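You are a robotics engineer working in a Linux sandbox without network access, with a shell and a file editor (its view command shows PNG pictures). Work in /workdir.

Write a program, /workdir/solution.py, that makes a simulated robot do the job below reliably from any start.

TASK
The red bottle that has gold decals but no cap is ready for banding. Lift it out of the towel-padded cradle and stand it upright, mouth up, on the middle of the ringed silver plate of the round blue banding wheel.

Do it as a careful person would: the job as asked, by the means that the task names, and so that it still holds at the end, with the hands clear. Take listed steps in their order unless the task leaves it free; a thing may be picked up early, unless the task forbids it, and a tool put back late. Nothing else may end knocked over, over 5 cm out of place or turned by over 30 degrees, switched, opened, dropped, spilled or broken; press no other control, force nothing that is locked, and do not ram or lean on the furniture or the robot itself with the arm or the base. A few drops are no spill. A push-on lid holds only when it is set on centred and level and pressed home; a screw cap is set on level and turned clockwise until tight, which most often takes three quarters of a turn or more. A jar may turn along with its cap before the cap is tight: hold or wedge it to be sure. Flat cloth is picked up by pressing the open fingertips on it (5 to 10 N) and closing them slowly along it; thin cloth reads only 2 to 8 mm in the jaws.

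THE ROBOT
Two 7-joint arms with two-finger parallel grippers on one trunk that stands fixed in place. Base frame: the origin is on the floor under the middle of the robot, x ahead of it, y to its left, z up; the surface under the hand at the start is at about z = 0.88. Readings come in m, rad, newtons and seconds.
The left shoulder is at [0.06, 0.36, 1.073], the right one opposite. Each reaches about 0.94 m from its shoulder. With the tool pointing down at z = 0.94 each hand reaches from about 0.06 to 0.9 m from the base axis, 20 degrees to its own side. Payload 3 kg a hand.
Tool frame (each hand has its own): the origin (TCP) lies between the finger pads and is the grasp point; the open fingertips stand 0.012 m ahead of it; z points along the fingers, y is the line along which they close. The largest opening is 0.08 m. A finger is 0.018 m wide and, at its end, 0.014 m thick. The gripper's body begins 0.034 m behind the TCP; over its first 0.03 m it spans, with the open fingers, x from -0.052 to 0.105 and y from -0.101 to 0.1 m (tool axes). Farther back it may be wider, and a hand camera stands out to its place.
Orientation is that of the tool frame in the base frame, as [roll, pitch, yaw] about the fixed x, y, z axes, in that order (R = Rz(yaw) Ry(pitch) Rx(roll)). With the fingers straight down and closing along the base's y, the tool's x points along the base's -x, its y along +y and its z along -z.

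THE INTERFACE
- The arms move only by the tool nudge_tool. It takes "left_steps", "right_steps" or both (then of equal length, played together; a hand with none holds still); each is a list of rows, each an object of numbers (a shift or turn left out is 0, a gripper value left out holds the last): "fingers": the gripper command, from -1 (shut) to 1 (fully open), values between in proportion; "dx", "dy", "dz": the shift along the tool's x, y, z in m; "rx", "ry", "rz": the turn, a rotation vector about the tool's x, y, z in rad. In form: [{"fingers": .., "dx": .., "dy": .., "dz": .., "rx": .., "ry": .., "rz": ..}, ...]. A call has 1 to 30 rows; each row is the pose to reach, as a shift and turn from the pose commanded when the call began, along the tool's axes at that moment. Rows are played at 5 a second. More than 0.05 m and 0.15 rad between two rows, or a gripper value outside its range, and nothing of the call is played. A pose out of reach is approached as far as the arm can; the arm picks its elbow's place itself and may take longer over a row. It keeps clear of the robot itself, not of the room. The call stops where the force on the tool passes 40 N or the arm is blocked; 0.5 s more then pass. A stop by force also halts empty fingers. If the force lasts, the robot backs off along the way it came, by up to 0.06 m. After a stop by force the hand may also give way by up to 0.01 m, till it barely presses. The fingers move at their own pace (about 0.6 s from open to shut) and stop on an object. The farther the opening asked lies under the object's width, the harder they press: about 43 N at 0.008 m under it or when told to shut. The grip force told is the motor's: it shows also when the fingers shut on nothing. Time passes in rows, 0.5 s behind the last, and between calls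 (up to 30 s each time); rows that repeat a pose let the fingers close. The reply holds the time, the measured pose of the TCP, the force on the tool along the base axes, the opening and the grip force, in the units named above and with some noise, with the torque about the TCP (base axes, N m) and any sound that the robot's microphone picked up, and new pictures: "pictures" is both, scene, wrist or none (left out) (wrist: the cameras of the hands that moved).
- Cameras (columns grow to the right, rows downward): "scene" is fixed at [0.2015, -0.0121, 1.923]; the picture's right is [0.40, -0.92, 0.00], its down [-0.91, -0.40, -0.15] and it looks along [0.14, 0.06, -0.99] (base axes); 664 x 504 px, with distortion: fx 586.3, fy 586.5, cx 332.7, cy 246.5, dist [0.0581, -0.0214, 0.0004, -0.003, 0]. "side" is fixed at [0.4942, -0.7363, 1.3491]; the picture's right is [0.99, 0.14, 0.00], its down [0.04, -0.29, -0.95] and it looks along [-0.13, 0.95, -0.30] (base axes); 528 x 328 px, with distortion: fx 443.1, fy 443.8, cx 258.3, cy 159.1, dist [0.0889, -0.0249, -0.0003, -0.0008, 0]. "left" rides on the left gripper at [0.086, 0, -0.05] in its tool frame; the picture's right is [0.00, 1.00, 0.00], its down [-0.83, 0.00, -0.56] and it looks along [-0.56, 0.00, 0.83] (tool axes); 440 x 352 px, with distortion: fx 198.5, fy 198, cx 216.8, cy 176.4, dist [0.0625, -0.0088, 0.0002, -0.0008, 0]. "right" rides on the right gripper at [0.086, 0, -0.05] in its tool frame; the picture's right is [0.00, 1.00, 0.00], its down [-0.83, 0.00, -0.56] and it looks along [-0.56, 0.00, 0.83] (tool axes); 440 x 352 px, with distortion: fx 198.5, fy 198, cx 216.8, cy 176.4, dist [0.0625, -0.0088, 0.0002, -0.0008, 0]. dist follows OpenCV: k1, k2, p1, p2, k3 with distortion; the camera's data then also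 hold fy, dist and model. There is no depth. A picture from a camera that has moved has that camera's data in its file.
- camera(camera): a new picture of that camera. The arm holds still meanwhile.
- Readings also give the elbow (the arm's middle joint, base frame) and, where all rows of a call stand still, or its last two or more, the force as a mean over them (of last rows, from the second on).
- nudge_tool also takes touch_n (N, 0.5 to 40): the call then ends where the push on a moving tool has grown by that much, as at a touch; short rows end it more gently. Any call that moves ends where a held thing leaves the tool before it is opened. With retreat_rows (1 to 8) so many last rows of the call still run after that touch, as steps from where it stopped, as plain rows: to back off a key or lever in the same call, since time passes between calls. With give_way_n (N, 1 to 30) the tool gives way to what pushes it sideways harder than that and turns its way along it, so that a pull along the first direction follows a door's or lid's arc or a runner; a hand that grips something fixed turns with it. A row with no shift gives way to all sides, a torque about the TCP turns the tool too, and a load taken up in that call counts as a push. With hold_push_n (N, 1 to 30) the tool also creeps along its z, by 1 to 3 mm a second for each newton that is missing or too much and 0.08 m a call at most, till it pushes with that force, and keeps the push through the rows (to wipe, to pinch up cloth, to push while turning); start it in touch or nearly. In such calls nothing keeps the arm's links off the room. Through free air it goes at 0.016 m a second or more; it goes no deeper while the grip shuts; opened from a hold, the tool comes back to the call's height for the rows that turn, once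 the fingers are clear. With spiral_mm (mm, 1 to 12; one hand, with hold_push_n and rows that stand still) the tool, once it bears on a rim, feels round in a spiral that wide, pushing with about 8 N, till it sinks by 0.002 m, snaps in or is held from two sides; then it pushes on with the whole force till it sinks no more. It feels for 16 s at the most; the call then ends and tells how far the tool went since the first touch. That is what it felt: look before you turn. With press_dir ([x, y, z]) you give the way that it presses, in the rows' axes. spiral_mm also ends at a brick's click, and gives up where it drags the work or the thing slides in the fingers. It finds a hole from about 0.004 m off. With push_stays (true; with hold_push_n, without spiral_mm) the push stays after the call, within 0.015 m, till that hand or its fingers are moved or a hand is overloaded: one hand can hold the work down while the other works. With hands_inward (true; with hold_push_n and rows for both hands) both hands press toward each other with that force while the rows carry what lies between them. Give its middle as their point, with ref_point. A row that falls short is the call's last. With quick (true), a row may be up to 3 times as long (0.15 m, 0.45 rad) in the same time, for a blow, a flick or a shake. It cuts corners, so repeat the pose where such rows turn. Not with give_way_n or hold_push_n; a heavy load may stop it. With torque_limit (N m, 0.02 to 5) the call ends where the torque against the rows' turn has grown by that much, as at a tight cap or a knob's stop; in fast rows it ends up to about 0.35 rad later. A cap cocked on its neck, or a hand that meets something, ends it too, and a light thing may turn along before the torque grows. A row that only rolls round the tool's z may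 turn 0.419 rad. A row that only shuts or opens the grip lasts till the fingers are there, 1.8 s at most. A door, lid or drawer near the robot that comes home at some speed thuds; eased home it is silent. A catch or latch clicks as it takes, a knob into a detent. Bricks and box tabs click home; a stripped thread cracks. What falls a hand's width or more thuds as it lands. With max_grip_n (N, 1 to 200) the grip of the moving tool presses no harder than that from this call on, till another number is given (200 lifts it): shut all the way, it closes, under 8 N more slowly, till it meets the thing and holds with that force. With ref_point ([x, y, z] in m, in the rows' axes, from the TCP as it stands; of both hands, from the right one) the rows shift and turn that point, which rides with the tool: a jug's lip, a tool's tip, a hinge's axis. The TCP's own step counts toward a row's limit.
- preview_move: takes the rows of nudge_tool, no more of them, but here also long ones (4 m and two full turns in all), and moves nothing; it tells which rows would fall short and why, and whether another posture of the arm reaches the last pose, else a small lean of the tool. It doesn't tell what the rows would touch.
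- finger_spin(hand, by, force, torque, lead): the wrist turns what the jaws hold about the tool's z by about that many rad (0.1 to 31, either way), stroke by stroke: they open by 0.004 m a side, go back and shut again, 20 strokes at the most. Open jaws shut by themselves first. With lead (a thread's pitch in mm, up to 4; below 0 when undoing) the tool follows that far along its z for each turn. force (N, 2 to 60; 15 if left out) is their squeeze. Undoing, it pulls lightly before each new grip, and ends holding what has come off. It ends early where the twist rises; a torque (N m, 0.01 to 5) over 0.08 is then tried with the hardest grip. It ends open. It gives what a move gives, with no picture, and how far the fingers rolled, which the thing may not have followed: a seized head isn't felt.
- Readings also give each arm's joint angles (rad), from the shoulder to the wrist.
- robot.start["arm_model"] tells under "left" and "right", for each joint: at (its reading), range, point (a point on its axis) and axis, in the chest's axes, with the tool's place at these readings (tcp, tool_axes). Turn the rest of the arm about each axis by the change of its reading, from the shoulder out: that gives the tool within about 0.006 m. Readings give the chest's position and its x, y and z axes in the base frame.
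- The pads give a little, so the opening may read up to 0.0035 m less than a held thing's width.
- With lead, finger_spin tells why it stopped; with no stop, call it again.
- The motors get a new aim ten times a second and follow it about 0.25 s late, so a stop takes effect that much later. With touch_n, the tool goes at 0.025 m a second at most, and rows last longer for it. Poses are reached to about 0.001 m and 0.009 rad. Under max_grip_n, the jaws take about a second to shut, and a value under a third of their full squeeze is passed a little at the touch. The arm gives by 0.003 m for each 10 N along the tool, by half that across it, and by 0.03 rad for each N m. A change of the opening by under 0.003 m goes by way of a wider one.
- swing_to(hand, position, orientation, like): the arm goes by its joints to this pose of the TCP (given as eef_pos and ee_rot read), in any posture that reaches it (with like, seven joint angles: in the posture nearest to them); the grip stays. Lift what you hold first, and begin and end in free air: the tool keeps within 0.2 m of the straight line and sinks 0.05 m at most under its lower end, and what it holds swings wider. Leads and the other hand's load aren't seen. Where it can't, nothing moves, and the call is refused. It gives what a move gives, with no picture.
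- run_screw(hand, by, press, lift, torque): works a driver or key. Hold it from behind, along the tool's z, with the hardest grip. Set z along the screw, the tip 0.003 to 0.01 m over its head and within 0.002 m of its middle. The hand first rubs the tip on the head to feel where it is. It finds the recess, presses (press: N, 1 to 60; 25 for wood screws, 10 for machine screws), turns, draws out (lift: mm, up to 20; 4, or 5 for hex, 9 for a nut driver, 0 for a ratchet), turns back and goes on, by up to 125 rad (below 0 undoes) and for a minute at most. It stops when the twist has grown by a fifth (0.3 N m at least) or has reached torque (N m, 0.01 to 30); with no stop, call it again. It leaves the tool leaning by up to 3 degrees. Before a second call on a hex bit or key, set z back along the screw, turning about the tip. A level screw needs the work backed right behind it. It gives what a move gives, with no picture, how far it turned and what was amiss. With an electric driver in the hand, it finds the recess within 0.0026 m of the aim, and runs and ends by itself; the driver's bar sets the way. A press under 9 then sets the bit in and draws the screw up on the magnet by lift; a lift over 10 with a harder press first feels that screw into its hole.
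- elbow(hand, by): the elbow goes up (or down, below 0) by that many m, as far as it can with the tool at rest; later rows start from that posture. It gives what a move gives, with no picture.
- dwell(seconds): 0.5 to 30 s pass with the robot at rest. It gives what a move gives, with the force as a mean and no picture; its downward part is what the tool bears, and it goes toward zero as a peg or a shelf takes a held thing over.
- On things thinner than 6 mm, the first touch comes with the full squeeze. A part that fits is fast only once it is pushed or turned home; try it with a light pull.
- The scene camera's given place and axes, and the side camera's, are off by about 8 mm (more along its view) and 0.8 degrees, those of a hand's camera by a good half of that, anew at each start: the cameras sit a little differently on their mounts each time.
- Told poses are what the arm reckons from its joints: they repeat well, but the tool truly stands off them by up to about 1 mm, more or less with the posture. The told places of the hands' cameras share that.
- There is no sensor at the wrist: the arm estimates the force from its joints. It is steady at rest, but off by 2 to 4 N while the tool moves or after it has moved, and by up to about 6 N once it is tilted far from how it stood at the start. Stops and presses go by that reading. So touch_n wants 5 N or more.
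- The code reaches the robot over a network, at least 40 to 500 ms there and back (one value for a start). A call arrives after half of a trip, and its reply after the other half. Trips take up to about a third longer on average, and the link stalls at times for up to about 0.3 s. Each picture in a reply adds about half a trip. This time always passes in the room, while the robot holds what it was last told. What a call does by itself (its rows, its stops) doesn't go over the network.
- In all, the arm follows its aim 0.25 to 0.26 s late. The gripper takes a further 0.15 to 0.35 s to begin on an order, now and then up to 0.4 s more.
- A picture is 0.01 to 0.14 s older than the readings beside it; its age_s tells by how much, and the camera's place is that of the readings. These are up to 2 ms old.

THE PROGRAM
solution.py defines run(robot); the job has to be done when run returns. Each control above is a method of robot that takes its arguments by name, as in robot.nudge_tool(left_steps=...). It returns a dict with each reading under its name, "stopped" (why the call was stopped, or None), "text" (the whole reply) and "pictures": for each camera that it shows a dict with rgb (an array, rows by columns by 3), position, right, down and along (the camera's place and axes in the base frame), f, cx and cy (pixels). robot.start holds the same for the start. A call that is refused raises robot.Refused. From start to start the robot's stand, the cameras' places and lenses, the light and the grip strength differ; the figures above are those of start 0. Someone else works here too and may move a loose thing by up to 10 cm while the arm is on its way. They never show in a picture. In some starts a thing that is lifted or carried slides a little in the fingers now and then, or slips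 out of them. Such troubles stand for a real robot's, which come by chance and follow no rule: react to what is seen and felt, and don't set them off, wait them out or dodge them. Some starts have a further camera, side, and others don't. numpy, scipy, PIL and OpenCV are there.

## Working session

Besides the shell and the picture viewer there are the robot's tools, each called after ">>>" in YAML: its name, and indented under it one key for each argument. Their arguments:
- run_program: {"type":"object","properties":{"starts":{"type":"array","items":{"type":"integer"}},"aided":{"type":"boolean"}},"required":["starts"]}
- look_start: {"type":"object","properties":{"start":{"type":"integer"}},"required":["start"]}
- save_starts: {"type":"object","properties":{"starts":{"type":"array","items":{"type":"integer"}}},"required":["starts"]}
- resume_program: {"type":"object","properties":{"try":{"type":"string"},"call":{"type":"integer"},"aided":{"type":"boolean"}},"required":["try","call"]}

Start 0 reads:
time_s: 0.0
left_eef_pos: [0.4694, 0.3211, 1.2188]
left_ee_rot: [-3.141, 0.0, 3.141]
left_wrist_force: [0.0, 0.0, 0.0]
left_moment: [0.0, 0.0, 0.0]
left_grip_width: 0.08
left_grip_force: 0.0
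left_joint angles: [0.037, -0.466, 0.045, 2.162, 0.021, 1.445, 0.075]
left_elbow: [-0.0081, 0.3588, 1.3919]
right_eef_pos: [0.6543, -0.2131, 1.2128]
right_ee_rot: [-3.141, 0.0, -3.141]
right_wrist_force: [0.0, 0.0, 0.0]
right_moment: [0.0, 0.0, 0.0]
right_grip_width: 0.08
right_grip_force: 0.0
right_joint angles: [0.161, 0.169, 0.091, 1.489, -0.016, 1.485, 0.253]
right_elbow: [0.1909, -0.331, 1.3709]
chest position: [0.0, 0.0001, 1.0728]
chest axes: [[1.0, -0.0002, 0.0], [0.0002, 1.0, 0.0], [0.0, 0.0, 1.0]]
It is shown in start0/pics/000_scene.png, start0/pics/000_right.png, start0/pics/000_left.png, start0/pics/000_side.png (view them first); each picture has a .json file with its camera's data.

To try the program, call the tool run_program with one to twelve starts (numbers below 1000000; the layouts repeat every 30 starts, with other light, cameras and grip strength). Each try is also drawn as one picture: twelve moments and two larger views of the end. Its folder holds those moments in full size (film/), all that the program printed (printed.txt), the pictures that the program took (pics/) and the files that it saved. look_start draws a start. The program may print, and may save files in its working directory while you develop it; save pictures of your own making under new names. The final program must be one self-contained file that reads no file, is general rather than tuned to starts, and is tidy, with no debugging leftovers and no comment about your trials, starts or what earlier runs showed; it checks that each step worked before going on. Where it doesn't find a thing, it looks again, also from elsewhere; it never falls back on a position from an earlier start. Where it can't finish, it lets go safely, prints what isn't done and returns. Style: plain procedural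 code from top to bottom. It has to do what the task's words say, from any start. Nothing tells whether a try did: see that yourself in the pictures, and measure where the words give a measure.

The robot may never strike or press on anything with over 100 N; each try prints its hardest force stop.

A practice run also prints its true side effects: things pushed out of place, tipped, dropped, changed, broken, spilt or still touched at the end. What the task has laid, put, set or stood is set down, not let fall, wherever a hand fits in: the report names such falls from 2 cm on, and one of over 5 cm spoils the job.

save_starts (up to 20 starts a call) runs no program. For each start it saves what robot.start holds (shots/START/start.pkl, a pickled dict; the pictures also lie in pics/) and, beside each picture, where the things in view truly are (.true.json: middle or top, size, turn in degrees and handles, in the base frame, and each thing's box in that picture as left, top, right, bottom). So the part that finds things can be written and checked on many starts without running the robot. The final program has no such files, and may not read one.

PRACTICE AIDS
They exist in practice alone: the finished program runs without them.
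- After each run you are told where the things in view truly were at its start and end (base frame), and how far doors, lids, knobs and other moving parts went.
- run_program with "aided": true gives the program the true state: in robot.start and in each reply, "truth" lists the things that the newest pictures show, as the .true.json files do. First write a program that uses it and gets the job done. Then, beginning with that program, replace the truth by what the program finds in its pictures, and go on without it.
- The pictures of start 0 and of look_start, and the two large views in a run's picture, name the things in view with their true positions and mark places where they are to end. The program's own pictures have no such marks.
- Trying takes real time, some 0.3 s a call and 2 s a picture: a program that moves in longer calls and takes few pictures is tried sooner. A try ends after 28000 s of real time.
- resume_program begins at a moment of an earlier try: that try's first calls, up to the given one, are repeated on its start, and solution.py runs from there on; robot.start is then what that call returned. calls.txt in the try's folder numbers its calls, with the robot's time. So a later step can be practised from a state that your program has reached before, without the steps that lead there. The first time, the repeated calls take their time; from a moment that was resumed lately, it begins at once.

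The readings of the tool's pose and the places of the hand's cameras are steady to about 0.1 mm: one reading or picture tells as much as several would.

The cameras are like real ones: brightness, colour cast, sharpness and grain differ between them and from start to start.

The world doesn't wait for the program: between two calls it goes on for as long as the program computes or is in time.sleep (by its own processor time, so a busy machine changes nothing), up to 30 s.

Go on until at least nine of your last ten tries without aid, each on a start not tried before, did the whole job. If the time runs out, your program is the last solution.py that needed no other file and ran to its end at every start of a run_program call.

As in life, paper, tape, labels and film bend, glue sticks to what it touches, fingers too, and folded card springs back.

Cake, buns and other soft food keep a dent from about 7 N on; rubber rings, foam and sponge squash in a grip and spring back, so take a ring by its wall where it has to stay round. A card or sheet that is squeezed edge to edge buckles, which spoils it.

```bash
cd /workdir; ls -laR . | head -50; cat start0/pics/*.json
```

```text
.:
total 16
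drwxr-xr-x  4 agent agent 4096 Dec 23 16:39 .
drwxr-xr-x 22 root  root  4096 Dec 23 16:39 ..
drwxr-xr-x  2 agent agent 4096 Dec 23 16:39 pics
drwxr-xr-x  3 agent agent 4096 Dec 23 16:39 start0

./pics:
total 8
drwxr-xr-x 2 agent agent 4096 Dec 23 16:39 .
drwxr-xr-x 4 agent agent 4096 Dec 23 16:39 ..

./start0:
total 12
drwxr-xr-x 3 agent agent 4096 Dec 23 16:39 .
drwxr-xr-x 4 agent agent 4096 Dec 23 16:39 ..
drwxr-xr-x 2 agent agent 4096 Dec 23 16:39 pics

./start0/pics:
total 1192
drwxr-xr-x 2 agent agent   4096 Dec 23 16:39 .
drwxr-xr-x 3 agent agent   4096 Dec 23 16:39 ..
-rw-r--r-- 1 agent agent    272 Jan  1  1970 000_left.json
-rw-r--r-- 1 agent agent 247302 Jan  1  1970 000_left.png
-rw-r--r-- 1 agent agent    272 Jan  1  1970 000_right.json
-rw-r--r-- 1 agent agent 207228 Jan  1  1970 000_right.png
-rw-r--r-- 1 agent agent    274 Jan  1  1970 000_scene.json
-rw-r--r-- 1 agent agent 481102 Jan  1  1970 000_scene.png
-rw-r--r-- 1 agent agent    277 Jan  1  1970 000_side.json
-rw-r--r-- 1 agent agent 253212 Jan  1  1970 000_side.png
{"position": [0.3836, 0.3208, 1.2691], "right": [-0.0, 1.0, 0.0008], "down": [0.8261, -0.0003, 0.5636], "along": [0.5636, 0.0007, -0.8261], "f": 198.5, "cx": 216.8, "cy": 176.4, "fy": 198.0, "dist": [0.0625, -0.0088, 0.0002, -0.0008, 0], "model": "radial", "age_s": 0.048}{"position": [0.5676, -0.2141, 1.2628], "right": [-0.0007, 1.0, 0.0007], "down": [0.826, 0.0003, 0.5636], "along": [0.5636, 0.001, -0.826], "f": 198.5, "cx": 216.8, "cy": 176.4, "fy": 198.0, "dist": [0.0625, -0.0088, 0.0002, -0.0008, 0], "model": "radial", "age_s": 0.047}{"position": [0.2015, -0.0121, 1.923], "right": [0.4016, -0.9158, 0.0], "down": [-0.9055, -0.3971, -0.1494], "along": [0.1369, 0.06, -0.9888], "f": 586.3, "cx": 332.7, "cy": 246.5, "fy": 586.5, "dist": [0.0581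, -0.0214, 0.0004, -0.003, 0], "model": "radial", "age_s": 0.052}{"position": [0.4942, -0.7363, 1.3491], "right": [0.9902, 0.1395, 0.0], "down": [0.0414, -0.2942, -0.9549], "along": [-0.1332, 0.9455, -0.2971], "f": 443.1, "cx": 258.3, "cy": 159.1, "fy": 443.8, "dist": [0.0889, -0.0249, -0.0003, -0.0008, 0], "model": "radial", "age_s": 0.05}
```

View /workdir/start0/pics/000_scene.png

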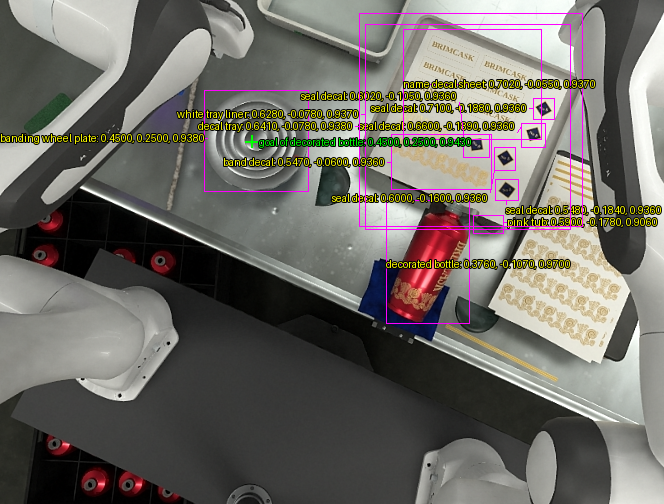

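View /workdir/start0/pics/000_right.png

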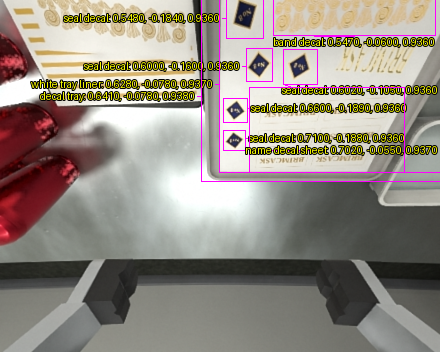

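View /workdir/start0/pics/000_left.png

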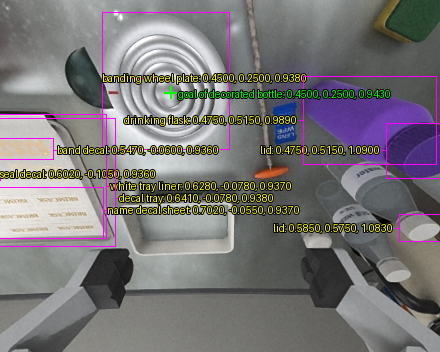

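View /workdir/start0/pics/000_side.png

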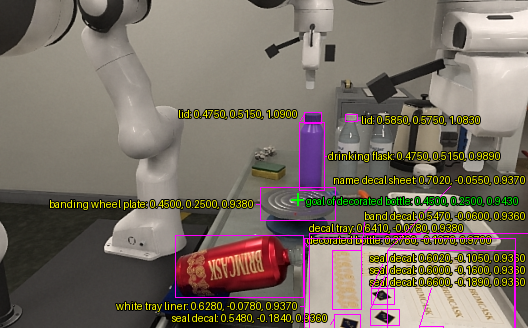

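>>> save_starts:
  starts: [0,1,2,3,4,5,6,7,8,9,10,11,12,13,14,15,16,17,18,19]

```text
shots/0: start.pkl, pics/000_scene.true.json, pics/000_right.true.json, pics/000_left.true.json, pics/000_side.true.json
shots/1: start.pkl, pics/000_scene.true.json, pics/000_right.true.json, pics/000_left.true.json, pics/000_side.true.json
shots/2: start.pkl, pics/000_scene.true.json, pics/000_right.true.json, pics/000_left.true.json, pics/000_side.true.json
shots/3: start.pkl, pics/000_scene.true.json, pics/000_right.true.json, pics/000_left.true.json, pics/000_side.true.json
shots/4: start.pkl, pics/000_scene.true.json, pics/000_right.true.json, pics/000_left.true.json, pics/000_side.true.json
shots/5: start.pkl, pics/000_scene.true.json, pics/000_right.true.json, pics/000_left.true.json, pics/000_side.true.json
shots/6: start.pkl, pics/000_scene.true.json, pics/000_right.true.json, pics/000_left.true.json, pics/000_side.true.json
shots/7: start.pkl, pics/000_scene.true.json, pics/000_right.true.json, pics/000_left.true.json, pics/000_side.true.json
shots/8: start.pkl, pics/000_scene.true.json, pics/000_right.true.json, pics/000_left.true.json, pics/000_side.true.json
shots/9: start.pkl, pics/000_scene.true.json, pics/000_right.true.json, pics/000_left.true.json, pics/000_side.true.json
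shots/10: start.pkl, pics/000_scene.true.json, pics/000_right.true.json, pics/000_left.true.json, pics/000_side.true.json
shots/11: start.pkl, pics/000_scene.true.json, pics/000_right.true.json, pics/000_left.true.json, pics/000_side.true.json
shots/12: start.pkl, pics/000_scene.true.json, pics/000_right.true.json, pics/000_left.true.json, pics/000_side.true.json
shots/13: start.pkl, pics/000_scene.true.json, pics/000_right.true.json, pics/000_left.true.json, pics/000_side.true.json
shots/14: start.pkl, pics/000_scene.true.json, pics/000_right.true.json, pics/000_left.true.json, pics/000_side.true.json
shots/15: start.pkl, pics/000_scene.true.json, pics/000_right.true.json, pics/000_left.true.json, pics/000_side.true.json
shots/16: start.pkl, pics/000_scene.true.json, pics/000_right.true.json, pics/000_left.true.json, pics/000_side.true.json
shots/17: start.pkl, pics/000_scene.true.json, pics/000_right.true.json, pics/000_left.true.json, pics/000_side.true.json
shots/18: start.pkl, pics/000_scene.true.json, pics/000_right.true.json, pics/000_left.true.json, pics/000_side.true.json
shots/19: start.pkl, pics/000_scene.true.json, pics/000_right.true.json, pics/000_left.true.json, pics/000_side.true.json
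```

```bash
cd /workdir; ls -R shots | head -60; nproc; free -g; python3 -c "import cv2, scipy, numpy; print(cv2.__version__, scipy.__version__, numpy.__version__)"; python3 --version
```

```text
shots:
0
1
10
11
12
13
14
15
16
17
18
19
2
3
4
5
6
7
8
9

shots/0:
pics
start.pkl

shots/0/pics:
000_left.json
000_left.png
000_left.true.json
000_right.json
000_right.png
000_right.true.json
000_scene.json
000_scene.png
000_scene.true.json
000_side.json
000_side.png
000_side.true.json

shots/1:
pics
start.pkl

shots/1/pics:
000_left.json
000_left.png
000_left.true.json
000_right.json
000_right.png
000_right.true.json
000_scene.json
000_scene.png
000_scene.true.json
000_side.json
000_side.png
000_side.true.json

shots/10:
pics
2
               total        used        free      shared  buff/cache   available
Mem:               3           0           3           0           0           3
Swap:              0           0           0
4.12.0 1.16.1 2.3.5
Python 3.13.15
```

>>> save_starts:
  starts: [20,21,22,23,24,25,26,27,28,29,30,31,32,33,34,35,36,37,38,39]

```text
shots/20: start.pkl, pics/000_scene.true.json, pics/000_right.true.json, pics/000_left.true.json, pics/000_side.true.json
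shots/21: start.pkl, pics/000_scene.true.json, pics/000_right.true.json, pics/000_left.true.json, pics/000_side.true.json
shots/22: start.pkl, pics/000_scene.true.json, pics/000_right.true.json, pics/000_left.true.json, pics/000_side.true.json
shots/23: start.pkl, pics/000_scene.true.json, pics/000_right.true.json, pics/000_left.true.json, pics/000_side.true.json
shots/24: start.pkl, pics/000_scene.true.json, pics/000_right.true.json, pics/000_left.true.json, pics/000_side.true.json
shots/25: start.pkl, pics/000_scene.true.json, pics/000_right.true.json, pics/000_left.true.json, pics/000_side.true.json
shots/26: start.pkl, pics/000_scene.true.json, pics/000_right.true.json, pics/000_left.true.json, pics/000_side.true.json
shots/27: start.pkl, pics/000_scene.true.json, pics/000_right.true.json, pics/000_left.true.json, pics/000_side.true.json
shots/28: start.pkl, pics/000_scene.true.json, pics/000_right.true.json, pics/000_left.true.json, pics/000_side.true.json
shots/29: start.pkl, pics/000_scene.true.json, pics/000_right.true.json, pics/000_left.true.json, pics/000_side.true.json
shots/30: start.pkl, pics/000_scene.true.json, pics/000_right.true.json, pics/000_left.true.json, pics/000_side.true.json
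shots/31: start.pkl, pics/000_scene.true.json, pics/000_right.true.json, pics/000_left.true.json, pics/000_side.true.json
shots/32: start.pkl, pics/000_scene.true.json, pics/000_right.true.json, pics/000_left.true.json, pics/000_side.true.json
shots/33: start.pkl, pics/000_scene.true.json, pics/000_right.true.json, pics/000_left.true.json, pics/000_side.true.json
shots/34: start.pkl, pics/000_scene.true.json, pics/000_right.true.json, pics/000_left.true.json, pics/000_side.true.json
shots/35: start.pkl, pics/000_scene.true.json, pics/000_right.true.json, pics/000_left.true.json, pics/000_side.true.json
shots/36: start.pkl, pics/000_scene.true.json, pics/000_right.true.json, pics/000_left.true.json, pics/000_side.true.json
shots/37: start.pkl, pics/000_scene.true.json, pics/000_right.true.json, pics/000_left.true.json, pics/000_side.true.json
shots/38: start.pkl, pics/000_scene.true.json, pics/000_right.true.json, pics/000_left.true.json, pics/000_side.true.json
shots/39: start.pkl, pics/000_scene.true.json, pics/000_right.true.json, pics/000_left.true.json, pics/000_side.true.json
```

```bash
cd /workdir; cat shots/0/pics/000_scene.true.json; echo; python3 -c "
import pickle
d=pickle.load(open('shots/0/start.pkl','rb'))
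for k,v in d.items():
    if k=='pictures':
        for c,p in v.items(): print(c,{a:(b if a!='rgb' else b.shape) for a,b in p.items()})
    else: print(k,v)
"
```

```text
{"time_s": 0.0, "things": [{"name": "decorated bottle", "centre": [0.376, -0.107, 0.97], "size": [0.082, 0.082, 0.204], "yaw": -65.0, "tilt": 73, "foot_top_z": [0.887, 1.053], "box": [386, 200, 469, 323]}, {"name": "banding wheel", "top": [0.45, 0.25, 0.943], "size": [0.12, 0.12], "yaw": -90.0}, {"name": "lid", "centre": [0.475, 0.515, 1.09], "size": [0.046, 0.046, 0.022], "yaw": -90.0, "tilt": 0, "foot_top_z": [1.079, 1.101]}, {"name": "seal decal", "centre": [0.66, -0.189, 0.936], "corners": [[0.679, -0.174, 0.937], [0.645, -0.17, 0.937], [0.641, -0.204, 0.936], [0.675, -0.208, 0.937]], "top_z": 0.937, "own_corners": [[0.645, -0.17, 0.937], [0.641, -0.204, 0.936], [0.675, -0.208, 0.937], [0.679, -0.174, 0.937]], "lies_open": 1.0, "box": [521, 123, 545, 147]}, {"name": "seal decal", "centre": [0.71, -0.188, 0.936], "corners": [[0.729, -0.202, 0.937], [0.724, -0.169, 0.936], [0.691, -0.174, 0.937], [0.696, -0.208, 0.936]], "top_z": 0.937, "own_corners": [[0.691, -0.174, 0.937], [0.696, -0.208, 0.936], [0.729, -0.202, 0.937], [0.724, -0.169, 0.936]], "lies_open": 1.0, "box": [533, 98, 554, 119]}, {"name": "seal decal", "centre": [0.6, -0.16, 0.936], "corners": [[0.62, -0.174, 0.937], [0.614, -0.14, 0.936], [0.58, -0.146, 0.936], [0.586, -0.18, 0.936]], "top_z": 0.937, "own_corners": [[0.58, -0.146, 0.936], [0.586, -0.18, 0.936], [0.62, -0.174, 0.937], [0.614, -0.14, 0.936]], "lies_open": 1.0, "box": [494, 147, 515, 170]}, {"name": "banding wheel plate", "centre": [0.45, 0.25, 0.938], "handles": [[0.362, 0.25, 0.937]], "moves": "turns", "axis": [0.0, 0.0, 1.0], "pivot": [0.45, 0.25, 0.929], "now": -0.0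, "shut_open": [0.0, 360.0], "box": [204, 90, 308, 191]}, {"name": "seal decal", "centre": [0.548, -0.184, 0.936], "corners": [[0.571, -0.19, 0.937], [0.554, -0.161, 0.936], [0.525, -0.178, 0.937], [0.542, -0.207, 0.936]], "top_z": 0.937, "own_corners": [[0.525, -0.178, 0.937], [0.542, -0.207, 0.936], [0.571, -0.19, 0.937], [0.554, -0.161, 0.936]], "lies_open": 1.0, "box": [495, 179, 518, 200]}, {"name": "seal decal", "centre": [0.602, -0.105, 0.936], "corners": [[0.623, -0.093, 0.936], [0.59, -0.085, 0.937], [0.581, -0.117, 0.937], [0.614, -0.126, 0.936]], "top_z": 0.937, "own_corners": [[0.59, -0.085, 0.937], [0.581, -0.117, 0.937], [0.614, -0.126, 0.936], [0.623, -0.093, 0.936]], "lies_open": 1.0, "box": [463, 134, 489, 157]}, {"name": "pink tub", "centre": [0.59, -0.178, 0.906], "size": [0.092, 0.2, 0.052], "yaw": -101.0, "tilt": 180, "foot_top_z": [0.88, 0.932], "box": [473, 215, 503, 233]}, {"name": "white tray liner", "centre": [0.628, -0.078, 0.937], "corners": [[0.773, -0.213, 0.936], [0.773, 0.057, 0.936], [0.484, 0.057, 0.945], [0.484, -0.213, 0.946]], "top_z": 0.946, "own_corners": [[0.484, 0.057, 0.945], [0.484, -0.213, 0.946], [0.773, -0.213, 0.936], [0.773, 0.057, 0.936]], "lies_open": 1.0, "box": [365, 24, 570, 229]}, {"name": "lid", "centre": [0.585, 0.575, 1.083], "size": [0.032, 0.032, 0.016], "yaw": -90.0, "tilt": 0, "foot_top_z": [1.075, 1.091]}, {"name": "decal tray", "centre": [0.641, -0.078, 0.938], "size": [0.31, 0.29, 0.012], "yaw": -90.0, "tilt": 0, "foot_top_z": [0.932, 0.944], "box": [359, 13, 582, 226]}, {"name": "drinking flask", "centre": [0.475, 0.515, 0.989], "size": [0.068, 0.068, 0.218], "yaw": -90.0, "tilt": 0, "foot_top_z": [0.88, 1.098]}, {"name": "name decal sheet", "centre": [0.702, -0.055, 0.937], "corners": [[0.773, -0.158, 0.937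], [0.766, 0.052, 0.936], [0.631, 0.047, 0.937], [0.638, -0.162, 0.937]], "top_z": 0.937, "own_corners": [[0.631, 0.047, 0.937], [0.638, -0.162, 0.937], [0.773, -0.158, 0.937], [0.766, 0.052, 0.936]], "lies_open": 1.0, "box": [403, 29, 541, 139]}, {"name": "band decal", "centre": [0.547, -0.06, 0.936], "corners": [[0.567, -0.148, 0.937], [0.563, 0.028, 0.937], [0.527, 0.027, 0.937], [0.531, -0.149, 0.937]], "top_z": 0.937, "own_corners": [[0.527, 0.027, 0.937], [0.531, -0.149, 0.937], [0.567, -0.148, 0.937], [0.563, 0.028, 0.937]], "lies_open": 1.0, "box": [391, 134, 491, 189]}]}
stopped None
text time_s: 0.0
left_eef_pos: [0.4694, 0.3211, 1.2188]
left_ee_rot: [-3.141, 0.0, 3.141]
left_wrist_force: [0.0, 0.0, 0.0]
left_moment: [0.0, 0.0, 0.0]
left_grip_width: 0.08
left_grip_force: 0.0
left_joint angles: [0.037, -0.466, 0.045, 2.162, 0.021, 1.445, 0.075]
left_elbow: [-0.0081, 0.3588, 1.3919]
right_eef_pos: [0.6543, -0.2131, 1.2128]
right_ee_rot: [-3.141, 0.0, -3.141]
right_wrist_force: [0.0, 0.0, 0.0]
right_moment: [0.0, 0.0, 0.0]
right_grip_width: 0.08
right_grip_force: 0.0
right_joint angles: [0.161, 0.169, 0.091, 1.489, -0.016, 1.485, 0.253]
right_elbow: [0.1909, -0.331, 1.3709]
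chest position: [0.0, 0.0001, 1.0728]
chest axes: [[1.0, -0.0002, 0.0], [0.0002, 1.0, 0.0], [0.0, 0.0, 1.0]]
time_s 0.0
left_eef_pos [0.4694, 0.3211, 1.2188]
left_ee_rot [-3.141, 0.0, 3.141]
left_wrist_force [0.0, 0.0, 0.0]
left_moment [0.0, 0.0, 0.0]
left_grip_width 0.08
left_grip_force 0.0
left_joint angles [0.037, -0.466, 0.045, 2.162, 0.021, 1.445, 0.075]
left_elbow [-0.0081, 0.3588, 1.3919]
right_eef_pos [0.6543, -0.2131, 1.2128]
right_ee_rot [-3.141, 0.0, -3.141]
right_wrist_force [0.0, 0.0, 0.0]
right_moment [0.0, 0.0, 0.0]
right_grip_width 0.08
right_grip_force 0.0
right_joint angles [0.161, 0.169, 0.091, 1.489, -0.016, 1.485, 0.253]
right_elbow [0.1909, -0.331, 1.3709]
chest position [0.0, 0.0001, 1.0728]
chest axes [[1.0, -0.0002, 0.0], [0.0002, 1.0, 0.0], [0.0, 0.0, 1.0]]
scene {'position': array([ 0.2015, -0.0121,  1.923 ]), 'right': array([ 0.4016, -0.9158,  0.    ]), 'down': array([-0.9055, -0.3971, -0.1494]), 'along': array([ 0.1369,  0.06  , -0.9888]), 'f': 586.3, 'cx': 332.7, 'cy': 246.5, 'fy': 586.5, 'dist': array([ 0.0581, -0.0214,  0.0004, -0.003 ,  0.    ]), 'model': 'radial', 'age_s': 0.052, 'rgb': (504, 664, 3)}
right {'position': array([ 0.5676, -0.2141,  1.2628]), 'right': array([-7.e-04,  1.e+00,  7.e-04]), 'down': array([8.260e-01, 3.000e-04, 5.636e-01]), 'along': array([ 0.5636,  0.001 , -0.826 ]), 'f': 198.5, 'cx': 216.8, 'cy': 176.4, 'fy': 198.0, 'dist': array([ 0.0625, -0.0088,  0.0002, -0.0008,  0.    ]), 'model': 'radial', 'age_s': 0.047, 'rgb': (352, 440, 3)}
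left {'position': array([0.3836, 0.3208, 1.2691]), 'right': array([-0.e+00,  1.e+00,  8.e-04]), 'down': array([ 8.261e-01, -3.000e-04,  5.636e-01]), 'along': array([ 5.636e-01,  7.000e-04, -8.261e-01]), 'f': 198.5, 'cx': 216.8, 'cy': 176.4, 'fy': 198.0, 'dist': array([ 0.0625, -0.0088,  0.0002, -0.0008,  0.    ]), 'model': 'radial', 'age_s': 0.048, 'rgb': (352, 440, 3)}
side {'position': array([ 0.4942, -0.7363,  1.3491]), 'right': array([0.9902, 0.1395, 0.    ]), 'down': array([ 0.0414, -0.2942, -0.9549]), 'along': array([-0.1332,  0.9455, -0.2971]), 'f': 443.1, 'cx': 258.3, 'cy': 159.1, 'fy': 443.8, 'dist': array([ 0.0889, -0.0249, -0.0003, -0.0008,  0.    ]), 'model': 'radial', 'age_s': 0.05, 'rgb': (328, 528, 3)}
arm_model {'left': {'at': [0.03665, -0.46583, 0.04538, 2.16176, 0.02077, 1.44548, 0.07435], 'range': [[-2.86234, 2.86234], [-1.72788, 1.72788], [-2.86234, 2.86234], [0.10472, 3.03687], [-2.86234, 2.86234], [-0.57596, 3.12414], [-3.64774, 2.07694]], 'point': [[0.06, 0.36, 0.0], [0.06, 0.36, 0.0], [-0.0819, 0.3652, 0.2823], [-0.0084, 0.3588, 0.3193], [0.3817, 0.3279, 0.3531], [0.3817, 0.3279, 0.3531], [0.4694, 0.3213, 0.2461]], 'axis': [[0.0, 0.0, -1.0], [0.0367, 0.9993, 0.0], [0.4489, -0.0165, -0.8934], [0.0772, 0.9968, 0.0204], [-0.9894, 0.0741, 0.1251], [0.0746, 0.9972, -0.0002], [0.0001, 0.0002, 1.0]], 'slides': [False, False, False, False, False, False, False], 'tcp': [0.4694, 0.3212, 0.1461], 'tool_axes': [[-1.0, 0.0004, 0.0001], [0.0004, 1.0, -0.0002], [-0.0001, -0.0002, -1.0]]}, 'right': {'at': [0.16109, 0.16947, 0.09146, 1.48807, -0.01571, 1.48458, 0.25237], 'range': [[-2.86234, 2.86234], [-1.72788, 1.72788], [-2.86234, 2.86234], [0.10472, 3.03687], [-2.86234, 2.86234], [-0.57596, 3.12414], [-3.64774, 2.07694]], 'point': [[0.06, -0.36, 0.0], [0.06, -0.36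, 0.0], [0.1126, -0.3514, 0.3115], [0.1914, -0.331, 0.2976], [0.569, -0.2349, 0.3468], [0.569, -0.2349, 0.3468], [0.6542, -0.2129, 0.2398]], 'axis': [[0.0, 0.0, 1.0], [-0.1604, 0.9871, 0.0], [0.1666, 0.0271, 0.9857], [-0.2486, 0.9685, 0.0154], [0.9647, 0.249, -0.0859], [-0.2499, 0.9683, -0.0003], [0.0002, -0.0002, -1.0]], 'slides': [False, False, False, False, False, False, False], 'tcp': [0.6542, -0.2129, 0.1398], 'tool_axes': [[-1.0, -0.0002, -0.0002], [-0.0002, 1.0, -0.0002], [0.0002, -0.0002, -1.0]]}}
```

```bash
cd /workdir; mkdir -p dev; cat > dev/list.py <<'E'
import json,pickle,glob,os
for s in range(40):
    d=pickle.load(open(f'shots/{s}/start.pkl','rb'))
    t=json.load(open(f'shots/{s}/pics/000_scene.true.json'))['things']
    b=[x for x in t if x['name']=='decorated bottle'][0]
    w=[x for x in t if x['name']=='banding wheel'][0]
    print(s,list(d['pictures']),b['centre'],b['size'],b['yaw'],b['tilt'],b['foot_top_z'],w['top'],w['size'],d['left_eef_pos'],d['right_eef_pos'],d['chest position'], d['pictures']['scene']['position'])
names=set()
for s in range(40):
  for f in glob.glob(f'shots/{s}/pics/*.true.json'):
    for x in json.load(open(f))['things']: names.add(x['name'])
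print(names)
E
python3 dev/list.py
cat > dev/mont.py <<'E'
import sys,pickle,numpy as np,cv2
cam=sys.argv[1]; out=sys.argv[2]; cols=int(sys.argv[3]); ss=[int(x) for x in sys.argv[4:]]
ims=[]
for s in ss:
    d=pickle.load(open(f'shots/{s}/start.pkl','rb'))
    if cam not in d['pictures']: continue
    im=d['pictures'][cam]['rgb'][:,:,::-1].copy()
    cv2.putText(im,str(s),(5,25),0,0.8,(0,255,255),2)
    ims.append(im)
h=max(i.shape[0] for i in ims); w=max(i.shape[1] for i in ims)
rows=(len(ims)+cols-1)//cols
M=np.zeros((rows*h,cols*w,3),np.uint8)
for k,i in enumerate(ims):
    M[(k//cols)*h:(k//cols)*h+i.shape[0],(k%cols)*w:(k%cols)*w+i.shape[1]]=i
cv2.imwrite(out,M)
E
python3 dev/mont.py scene dev/m0.png 3 0 1 2 3 4 5; python3 dev/mont.py scene dev/m1.png 3 6 7 8 9 10 11; python3 dev/mont.py side dev/m2.png 3 0 1 2 3 4 5 6 7 8 9 10 11
```

```text
0 ['scene', 'right', 'left', 'side'] [0.376, -0.107, 0.97] [0.082, 0.082, 0.204] -65.0 73 [0.887, 1.053] [0.45, 0.25, 0.943] [0.12, 0.12] [0.4694, 0.3211, 1.2188] [0.6543, -0.2131, 1.2128] [0.0, 0.0001, 1.0728] [ 0.2015 -0.0121  1.923 ]
1 ['scene', 'right', 'left', 'side'] [0.426, -0.107, 0.97] [0.082, 0.082, 0.204] -65.0 73 [0.887, 1.053] [0.5, 0.25, 0.943] [0.12, 0.12] [0.565, 0.3764, 1.19] [0.6679, -0.1543, 1.1785] [-0.0001, -0.0, 1.0728] [0.2511 0.0956 1.9043]
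2 ['scene', 'right', 'left', 'side'] [0.476, -0.107, 0.97] [0.082, 0.082, 0.204] -65.0 73 [0.887, 1.053] [0.55, 0.25, 0.943] [0.12, 0.12] [0.5643, 0.3758, 1.2479] [0.6378, -0.1226, 1.2218] [-0.0, 0.0, 1.0731] [0.1922 0.2404 1.8375]
3 ['scene', 'right', 'left', 'side'] [0.376, -0.107, 0.97] [0.082, 0.082, 0.204] -65.0 73 [0.887, 1.053] [0.45, 0.25, 0.943] [0.12, 0.12] [0.5429, 0.425, 1.2631] [0.5752, -0.1343, 1.2642] [-0.0001, 0.0001, 1.073] [0.1013 0.2331 1.8957]
4 ['scene', 'right', 'left', 'side'] [0.426, -0.107, 0.97] [0.082, 0.082, 0.204] -65.0 73 [0.887, 1.053] [0.5, 0.25, 0.943] [0.12, 0.12] [0.4994, 0.262, 1.1713] [0.4771, -0.0888, 1.2134] [-0.0, 0.0, 1.0731] [0.1393 0.2327 1.8045]
5 ['scene', 'right', 'left', 'side'] [0.476, -0.107, 0.97] [0.082, 0.082, 0.204] -65.0 73 [0.887, 1.053] [0.55, 0.25, 0.943] [0.12, 0.12] [0.4948, 0.3633, 1.1736] [0.5368, -0.1876, 1.2573] [0.0001, -0.0, 1.073] [0.2316 0.1336 1.866 ]
6 ['scene', 'right', 'left', 'side'] [0.376, -0.107, 0.97] [0.082, 0.082, 0.204] -65.0 73 [0.887, 1.053] [0.45, 0.25, 0.943] [0.12, 0.12] [0.5292, 0.3945, 1.1792] [0.5503, -0.136, 1.2141] [-0.0, -0.0001, 1.073] [0.16   0.1974 1.879 ]
7 ['scene', 'right', 'left', 'side'] [0.426, -0.107, 0.97] [0.082, 0.082, 0.204] -65.0 73 [0.887, 1.053] [0.5, 0.25, 0.943] [0.12, 0.12] [0.5324, 0.313, 1.2727] [0.5499, -0.135, 1.2505] [0.0, 0.0002, 1.0729] [ 0.1825 -0.1544  1.8317]
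8 ['scene', 'right', 'left', 'side'] [0.476, -0.107, 0.97] [0.082, 0.082, 0.204] -65.0 73 [0.887, 1.053] [0.55, 0.25, 0.943] [0.12, 0.12] [0.5189, 0.2468, 1.2006] [0.4651, -0.1382, 1.2737] [-0.0, -0.0001, 1.0731] [ 0.1631 -0.0194  1.8084]
9 ['scene', 'right', 'left', 'side'] [0.376, -0.107, 0.97] [0.082, 0.082, 0.204] -65.0 73 [0.887, 1.053] [0.45, 0.25, 0.943] [0.12, 0.12] [0.5895, 0.3225, 1.1937] [0.5939, -0.1507, 1.2099] [0.0, 0.0001, 1.073] [0.1698 0.179  1.8697]
10 ['scene', 'right', 'left', 'side'] [0.426, -0.107, 0.97] [0.082, 0.082, 0.204] -65.0 73 [0.887, 1.053] [0.5, 0.25, 0.943] [0.12, 0.12] [0.5575, 0.4092, 1.2036] [0.5404, -0.0854, 1.1781] [-0.0, 0.0002, 1.0731] [0.1772 0.2141 1.8852]
11 ['scene', 'right', 'left', 'side'] [0.476, -0.107, 0.97] [0.082, 0.082, 0.204] -65.0 73 [0.887, 1.053] [0.55, 0.25, 0.943] [0.12, 0.12] [0.6019, 0.3464, 1.2435] [0.5738, -0.1421, 1.2261] [0.0, -0.0001, 1.0729] [0.6572 0.0926 1.8584]
12 ['scene', 'right', 'left', 'side'] [0.426, -0.107, 0.97] [0.082, 0.082, 0.204] -65.0 73 [0.887, 1.053] [0.5, 0.25, 0.943] [0.12, 0.12] [0.4384, 0.2985, 1.2061] [0.6426, -0.1904, 1.2214] [-0.0001, -0.0, 1.0728] [0.7035 0.037  1.8573]
13 ['scene', 'right', 'left', 'side'] [0.476, -0.107, 0.97] [0.082, 0.082, 0.204] -65.0 73 [0.887, 1.053] [0.55, 0.25, 0.943] [0.12, 0.12] [0.5685, 0.31, 1.2271] [0.6557, -0.2376, 1.1667] [0.0, -0.0001, 1.073] [ 0.3925 -0.0254  1.9063]
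14 ['scene', 'right', 'left', 'side'] [0.426, -0.107, 0.97] [0.082, 0.082, 0.204] -65.0 73 [0.887, 1.053] [0.5, 0.25, 0.943] [0.12, 0.12] [0.4897, 0.3418, 1.2677] [0.6161, -0.1514, 1.2313] [0.0001, 0.0001, 1.073] [0.6464 0.1968 1.8522]
15 ['scene', 'right', 'left', 'side'] [0.476, -0.107, 0.97] [0.082, 0.082, 0.204] -65.0 73 [0.887, 1.053] [0.55, 0.25, 0.943] [0.12, 0.12] [0.4506, 0.27, 1.2742] [0.608, -0.1594, 1.2099] [0.0001, 0.0001, 1.0731] [ 0.268  -0.155   1.8226]
16 ['scene', 'right', 'left', 'side'] [0.426, -0.107, 0.97] [0.082, 0.082, 0.204] -65.0 73 [0.887, 1.053] [0.5, 0.25, 0.943] [0.12, 0.12] [0.458, 0.2658, 1.2622] [0.5046, -0.1703, 1.1937] [-0.0001, -0.0, 1.0731] [0.5487 0.0083 1.8319]
17 ['scene', 'right', 'left', 'side'] [0.476, -0.107, 0.97] [0.082, 0.082, 0.204] -65.0 73 [0.887, 1.053] [0.55, 0.25, 0.943] [0.12, 0.12] [0.4603, 0.3187, 1.2524] [0.606, -0.209, 1.1749] [0.0002, -0.0001, 1.0731] [0.5379 0.0119 1.8754]
18 ['scene', 'right', 'left', 'side'] [0.426, -0.107, 0.97] [0.082, 0.082, 0.204] -65.0 73 [0.887, 1.053] [0.5, 0.25, 0.943] [0.12, 0.12] [0.5491, 0.318, 1.2173] [0.4668, -0.1314, 1.2429] [0.0001, -0.0, 1.0731] [0.0626 0.0857 1.815 ]
19 ['scene', 'right', 'left', 'side'] [0.476, -0.107, 0.97] [0.082, 0.082, 0.204] -65.0 73 [0.887, 1.053] [0.55, 0.25, 0.943] [0.12, 0.12] [0.5166, 0.2639, 1.2362] [0.6574, -0.1373, 1.1706] [0.0, -0.0002, 1.073] [ 0.3354 -0.1334  1.8327]
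20 ['scene', 'right', 'left', 'side'] [0.426, -0.107, 0.97] [0.082, 0.082, 0.204] -65.0 73 [0.887, 1.053] [0.5, 0.25, 0.943] [0.12, 0.12] [0.5, 0.3233, 1.1891] [0.6081, -0.1514, 1.1808] [0.0001, -0.0001, 1.073] [ 0.141  -0.2359  2.157 ]
21 ['scene', 'right', 'left', 'side'] [0.476, -0.107, 0.97] [0.082, 0.082, 0.204] -65.0 73 [0.887, 1.053] [0.55, 0.25, 0.943] [0.12, 0.12] [0.4606, 0.2642, 1.2687] [0.597, -0.1957, 1.2468] [-0.0, 0.0, 1.0729] [0.5948 0.103  1.8708]
22 ['scene', 'right', 'left', 'side'] [0.426, -0.107, 0.97] [0.082, 0.082, 0.204] -65.0 73 [0.887, 1.053] [0.5, 0.25, 0.943] [0.12, 0.12] [0.5036, 0.3877, 1.2426] [0.6192, -0.2147, 1.2394] [0.0, 0.0002, 1.073] [ 0.1645 -0.1074  1.8966]
23 ['scene', 'right', 'left', 'side'] [0.476, -0.107, 0.97] [0.082, 0.082, 0.204] -65.0 73 [0.887, 1.053] [0.55, 0.25, 0.943] [0.12, 0.12] [0.4969, 0.3035, 1.2002] [0.5359, -0.0942, 1.2139] [-0.0, 0.0001, 1.0731] [0.5873 0.0694 1.836 ]
24 ['scene', 'right', 'left', 'side'] [0.426, -0.107, 0.97] [0.082, 0.082, 0.204] -65.0 73 [0.887, 1.053] [0.5, 0.25, 0.943] [0.12, 0.12] [0.5756, 0.3923, 1.2051] [0.5209, -0.129, 1.1742] [0.0001, 0.0, 1.073] [0.1143 0.2777 1.8521]
25 ['scene', 'right', 'left', 'side'] [0.476, -0.107, 0.97] [0.082, 0.082, 0.204] -65.0 73 [0.887, 1.053] [0.55, 0.25, 0.943] [0.12, 0.12] [0.4686, 0.285, 1.1965] [0.5734, -0.1855, 1.274] [0.0, 0.0001, 1.0731] [ 0.2441 -0.0945  1.8552]
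26 ['scene', 'right', 'left', 'side'] [0.426, -0.107, 0.97] [0.082, 0.082, 0.204] -65.0 73 [0.887, 1.053] [0.5, 0.25, 0.943] [0.12, 0.12] [0.5131, 0.3507, 1.2465] [0.4746, -0.0991, 1.1988] [0.0, -0.0, 1.073] [0.0717 0.172  1.819 ]
27 ['scene', 'right', 'left', 'side'] [0.476, -0.107, 0.97] [0.082, 0.082, 0.204] -65.0 73 [0.887, 1.053] [0.55, 0.25, 0.943] [0.12, 0.12] [0.5494, 0.3784, 1.2326] [0.5723, -0.133, 1.2448] [0.0001, 0.0001, 1.0729] [0.3711 0.1977 1.878 ]
28 ['scene', 'right', 'left', 'side'] [0.476, -0.107, 0.97] [0.082, 0.082, 0.204] -65.0 73 [0.887, 1.053] [0.55, 0.25, 0.943] [0.12, 0.12] [0.5646, 0.3531, 1.2563] [0.4764, -0.0917, 1.1915] [0.0001, 0.0, 1.073] [0.3035 0.1104 1.879 ]
29 ['scene', 'right', 'left', 'side'] [0.476, -0.107, 0.97] [0.082, 0.082, 0.204] -65.0 73 [0.887, 1.053] [0.55, 0.25, 0.943] [0.12, 0.12] [0.5328, 0.2598, 1.2084] [0.4608, -0.1527, 1.2651] [0.0001, -0.0001, 1.0731] [ 0.2028 -0.0276  1.8202]
30 ['scene', 'right', 'left', 'side'] [0.376, -0.107, 0.97] [0.082, 0.082, 0.204] -65.0 73 [0.887, 1.053] [0.45, 0.25, 0.943] [0.12, 0.12] [0.5622, 0.3141, 1.2106] [0.6005, -0.0972, 1.205] [-0.0, -0.0001, 1.073] [ 0.1298 -0.0415  1.8471]
31 ['scene', 'right', 'left', 'side'] [0.426, -0.107, 0.97] [0.082, 0.082, 0.204] -65.0 73 [0.887, 1.053] [0.5, 0.25, 0.943] [0.12, 0.12] [0.5893, 0.2949, 1.2363] [0.5415, -0.1884, 1.2511] [0.0001, -0.0, 1.0731] [0.0878 0.0534 1.8374]
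32 ['scene', 'right', 'left', 'side'] [0.476, -0.107, 0.97] [0.082, 0.082, 0.204] -65.0 73 [0.887, 1.053] [0.55, 0.25, 0.943] [0.12, 0.12] [0.4278, 0.2856, 1.2658] [0.4785, -0.0813, 1.2482] [-0.0001, -0.0001, 1.0729] [0.5978 0.186  1.8243]
33 ['scene', 'right', 'left', 'side'] [0.376, -0.107, 0.97] [0.082, 0.082, 0.204] -65.0 73 [0.887, 1.053] [0.45, 0.25, 0.943] [0.12, 0.12] [0.4633, 0.3582, 1.1827] [0.4805, -0.0658, 1.2016] [0.0001, 0.0001, 1.0728] [0.1616 0.1592 1.8584]
34 ['scene', 'right', 'left', 'side'] [0.426, -0.107, 0.97] [0.082, 0.082, 0.204] -65.0 73 [0.887, 1.053] [0.5, 0.25, 0.943] [0.12, 0.12] [0.5332, 0.2887, 1.2272] [0.4707, -0.1185, 1.2342] [-0.0002, -0.0001, 1.073] [0.4383 0.0325 1.852 ]
35 ['scene', 'right', 'left', 'side'] [0.476, -0.107, 0.97] [0.082, 0.082, 0.204] -65.0 73 [0.887, 1.053] [0.55, 0.25, 0.943] [0.12, 0.12] [0.4844, 0.3165, 1.2173] [0.5406, -0.1042, 1.2176] [0.0, 0.0001, 1.073] [0.5646 0.0805 1.8437]
36 ['scene', 'right', 'left', 'side'] [0.376, -0.107, 0.97] [0.082, 0.082, 0.204] -65.0 73 [0.887, 1.053] [0.45, 0.25, 0.943] [0.12, 0.12] [0.42, 0.3233, 1.27] [0.579, -0.089, 1.2219] [0.0001, -0.0, 1.073] [0.0571 0.118  1.8282]
37 ['scene', 'right', 'left', 'side'] [0.426, -0.107, 0.97] [0.082, 0.082, 0.204] -65.0 73 [0.887, 1.053] [0.5, 0.25, 0.943] [0.12, 0.12] [0.5964, 0.316, 1.2615] [0.5431, -0.1362, 1.2227] [-0.0001, 0.0001, 1.073] [0.2165 0.1142 1.8914]
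38 ['scene', 'right', 'left', 'side'] [0.476, -0.107, 0.97] [0.082, 0.082, 0.204] -65.0 73 [0.887, 1.053] [0.55, 0.25, 0.943] [0.12, 0.12] [0.4969, 0.3497, 1.2323] [0.6261, -0.1507, 1.2066] [0.0001, 0.0, 1.0731] [0.2497 0.1088 1.866 ]
39 ['scene', 'right', 'left', 'side'] [0.376, -0.107, 0.97] [0.082, 0.082, 0.204] -65.0 73 [0.887, 1.053] [0.45, 0.25, 0.943] [0.12, 0.12] [0.46, 0.3394, 1.2159] [0.4749, -0.0954, 1.2664] [0.0001, -0.0, 1.073] [0.4745 0.0707 1.8505]
{'white tray liner', 'blue towel', 'water bottle', 'small rubber squeegee', 'banding wheel', 'large rubber squeegee', 'wipe sachet', 'name decal sheet', 'grey tub', 'decorated bottle', 'seal decal', 'bottle swab', 'band decal sheet', 'lid', 'band decal', 'pink tub', 'black tray', 'stripe decal sheet', 'banding wheel plate', 'drinking flask', 'name decal', 'decal tray', 'sponge'}
```

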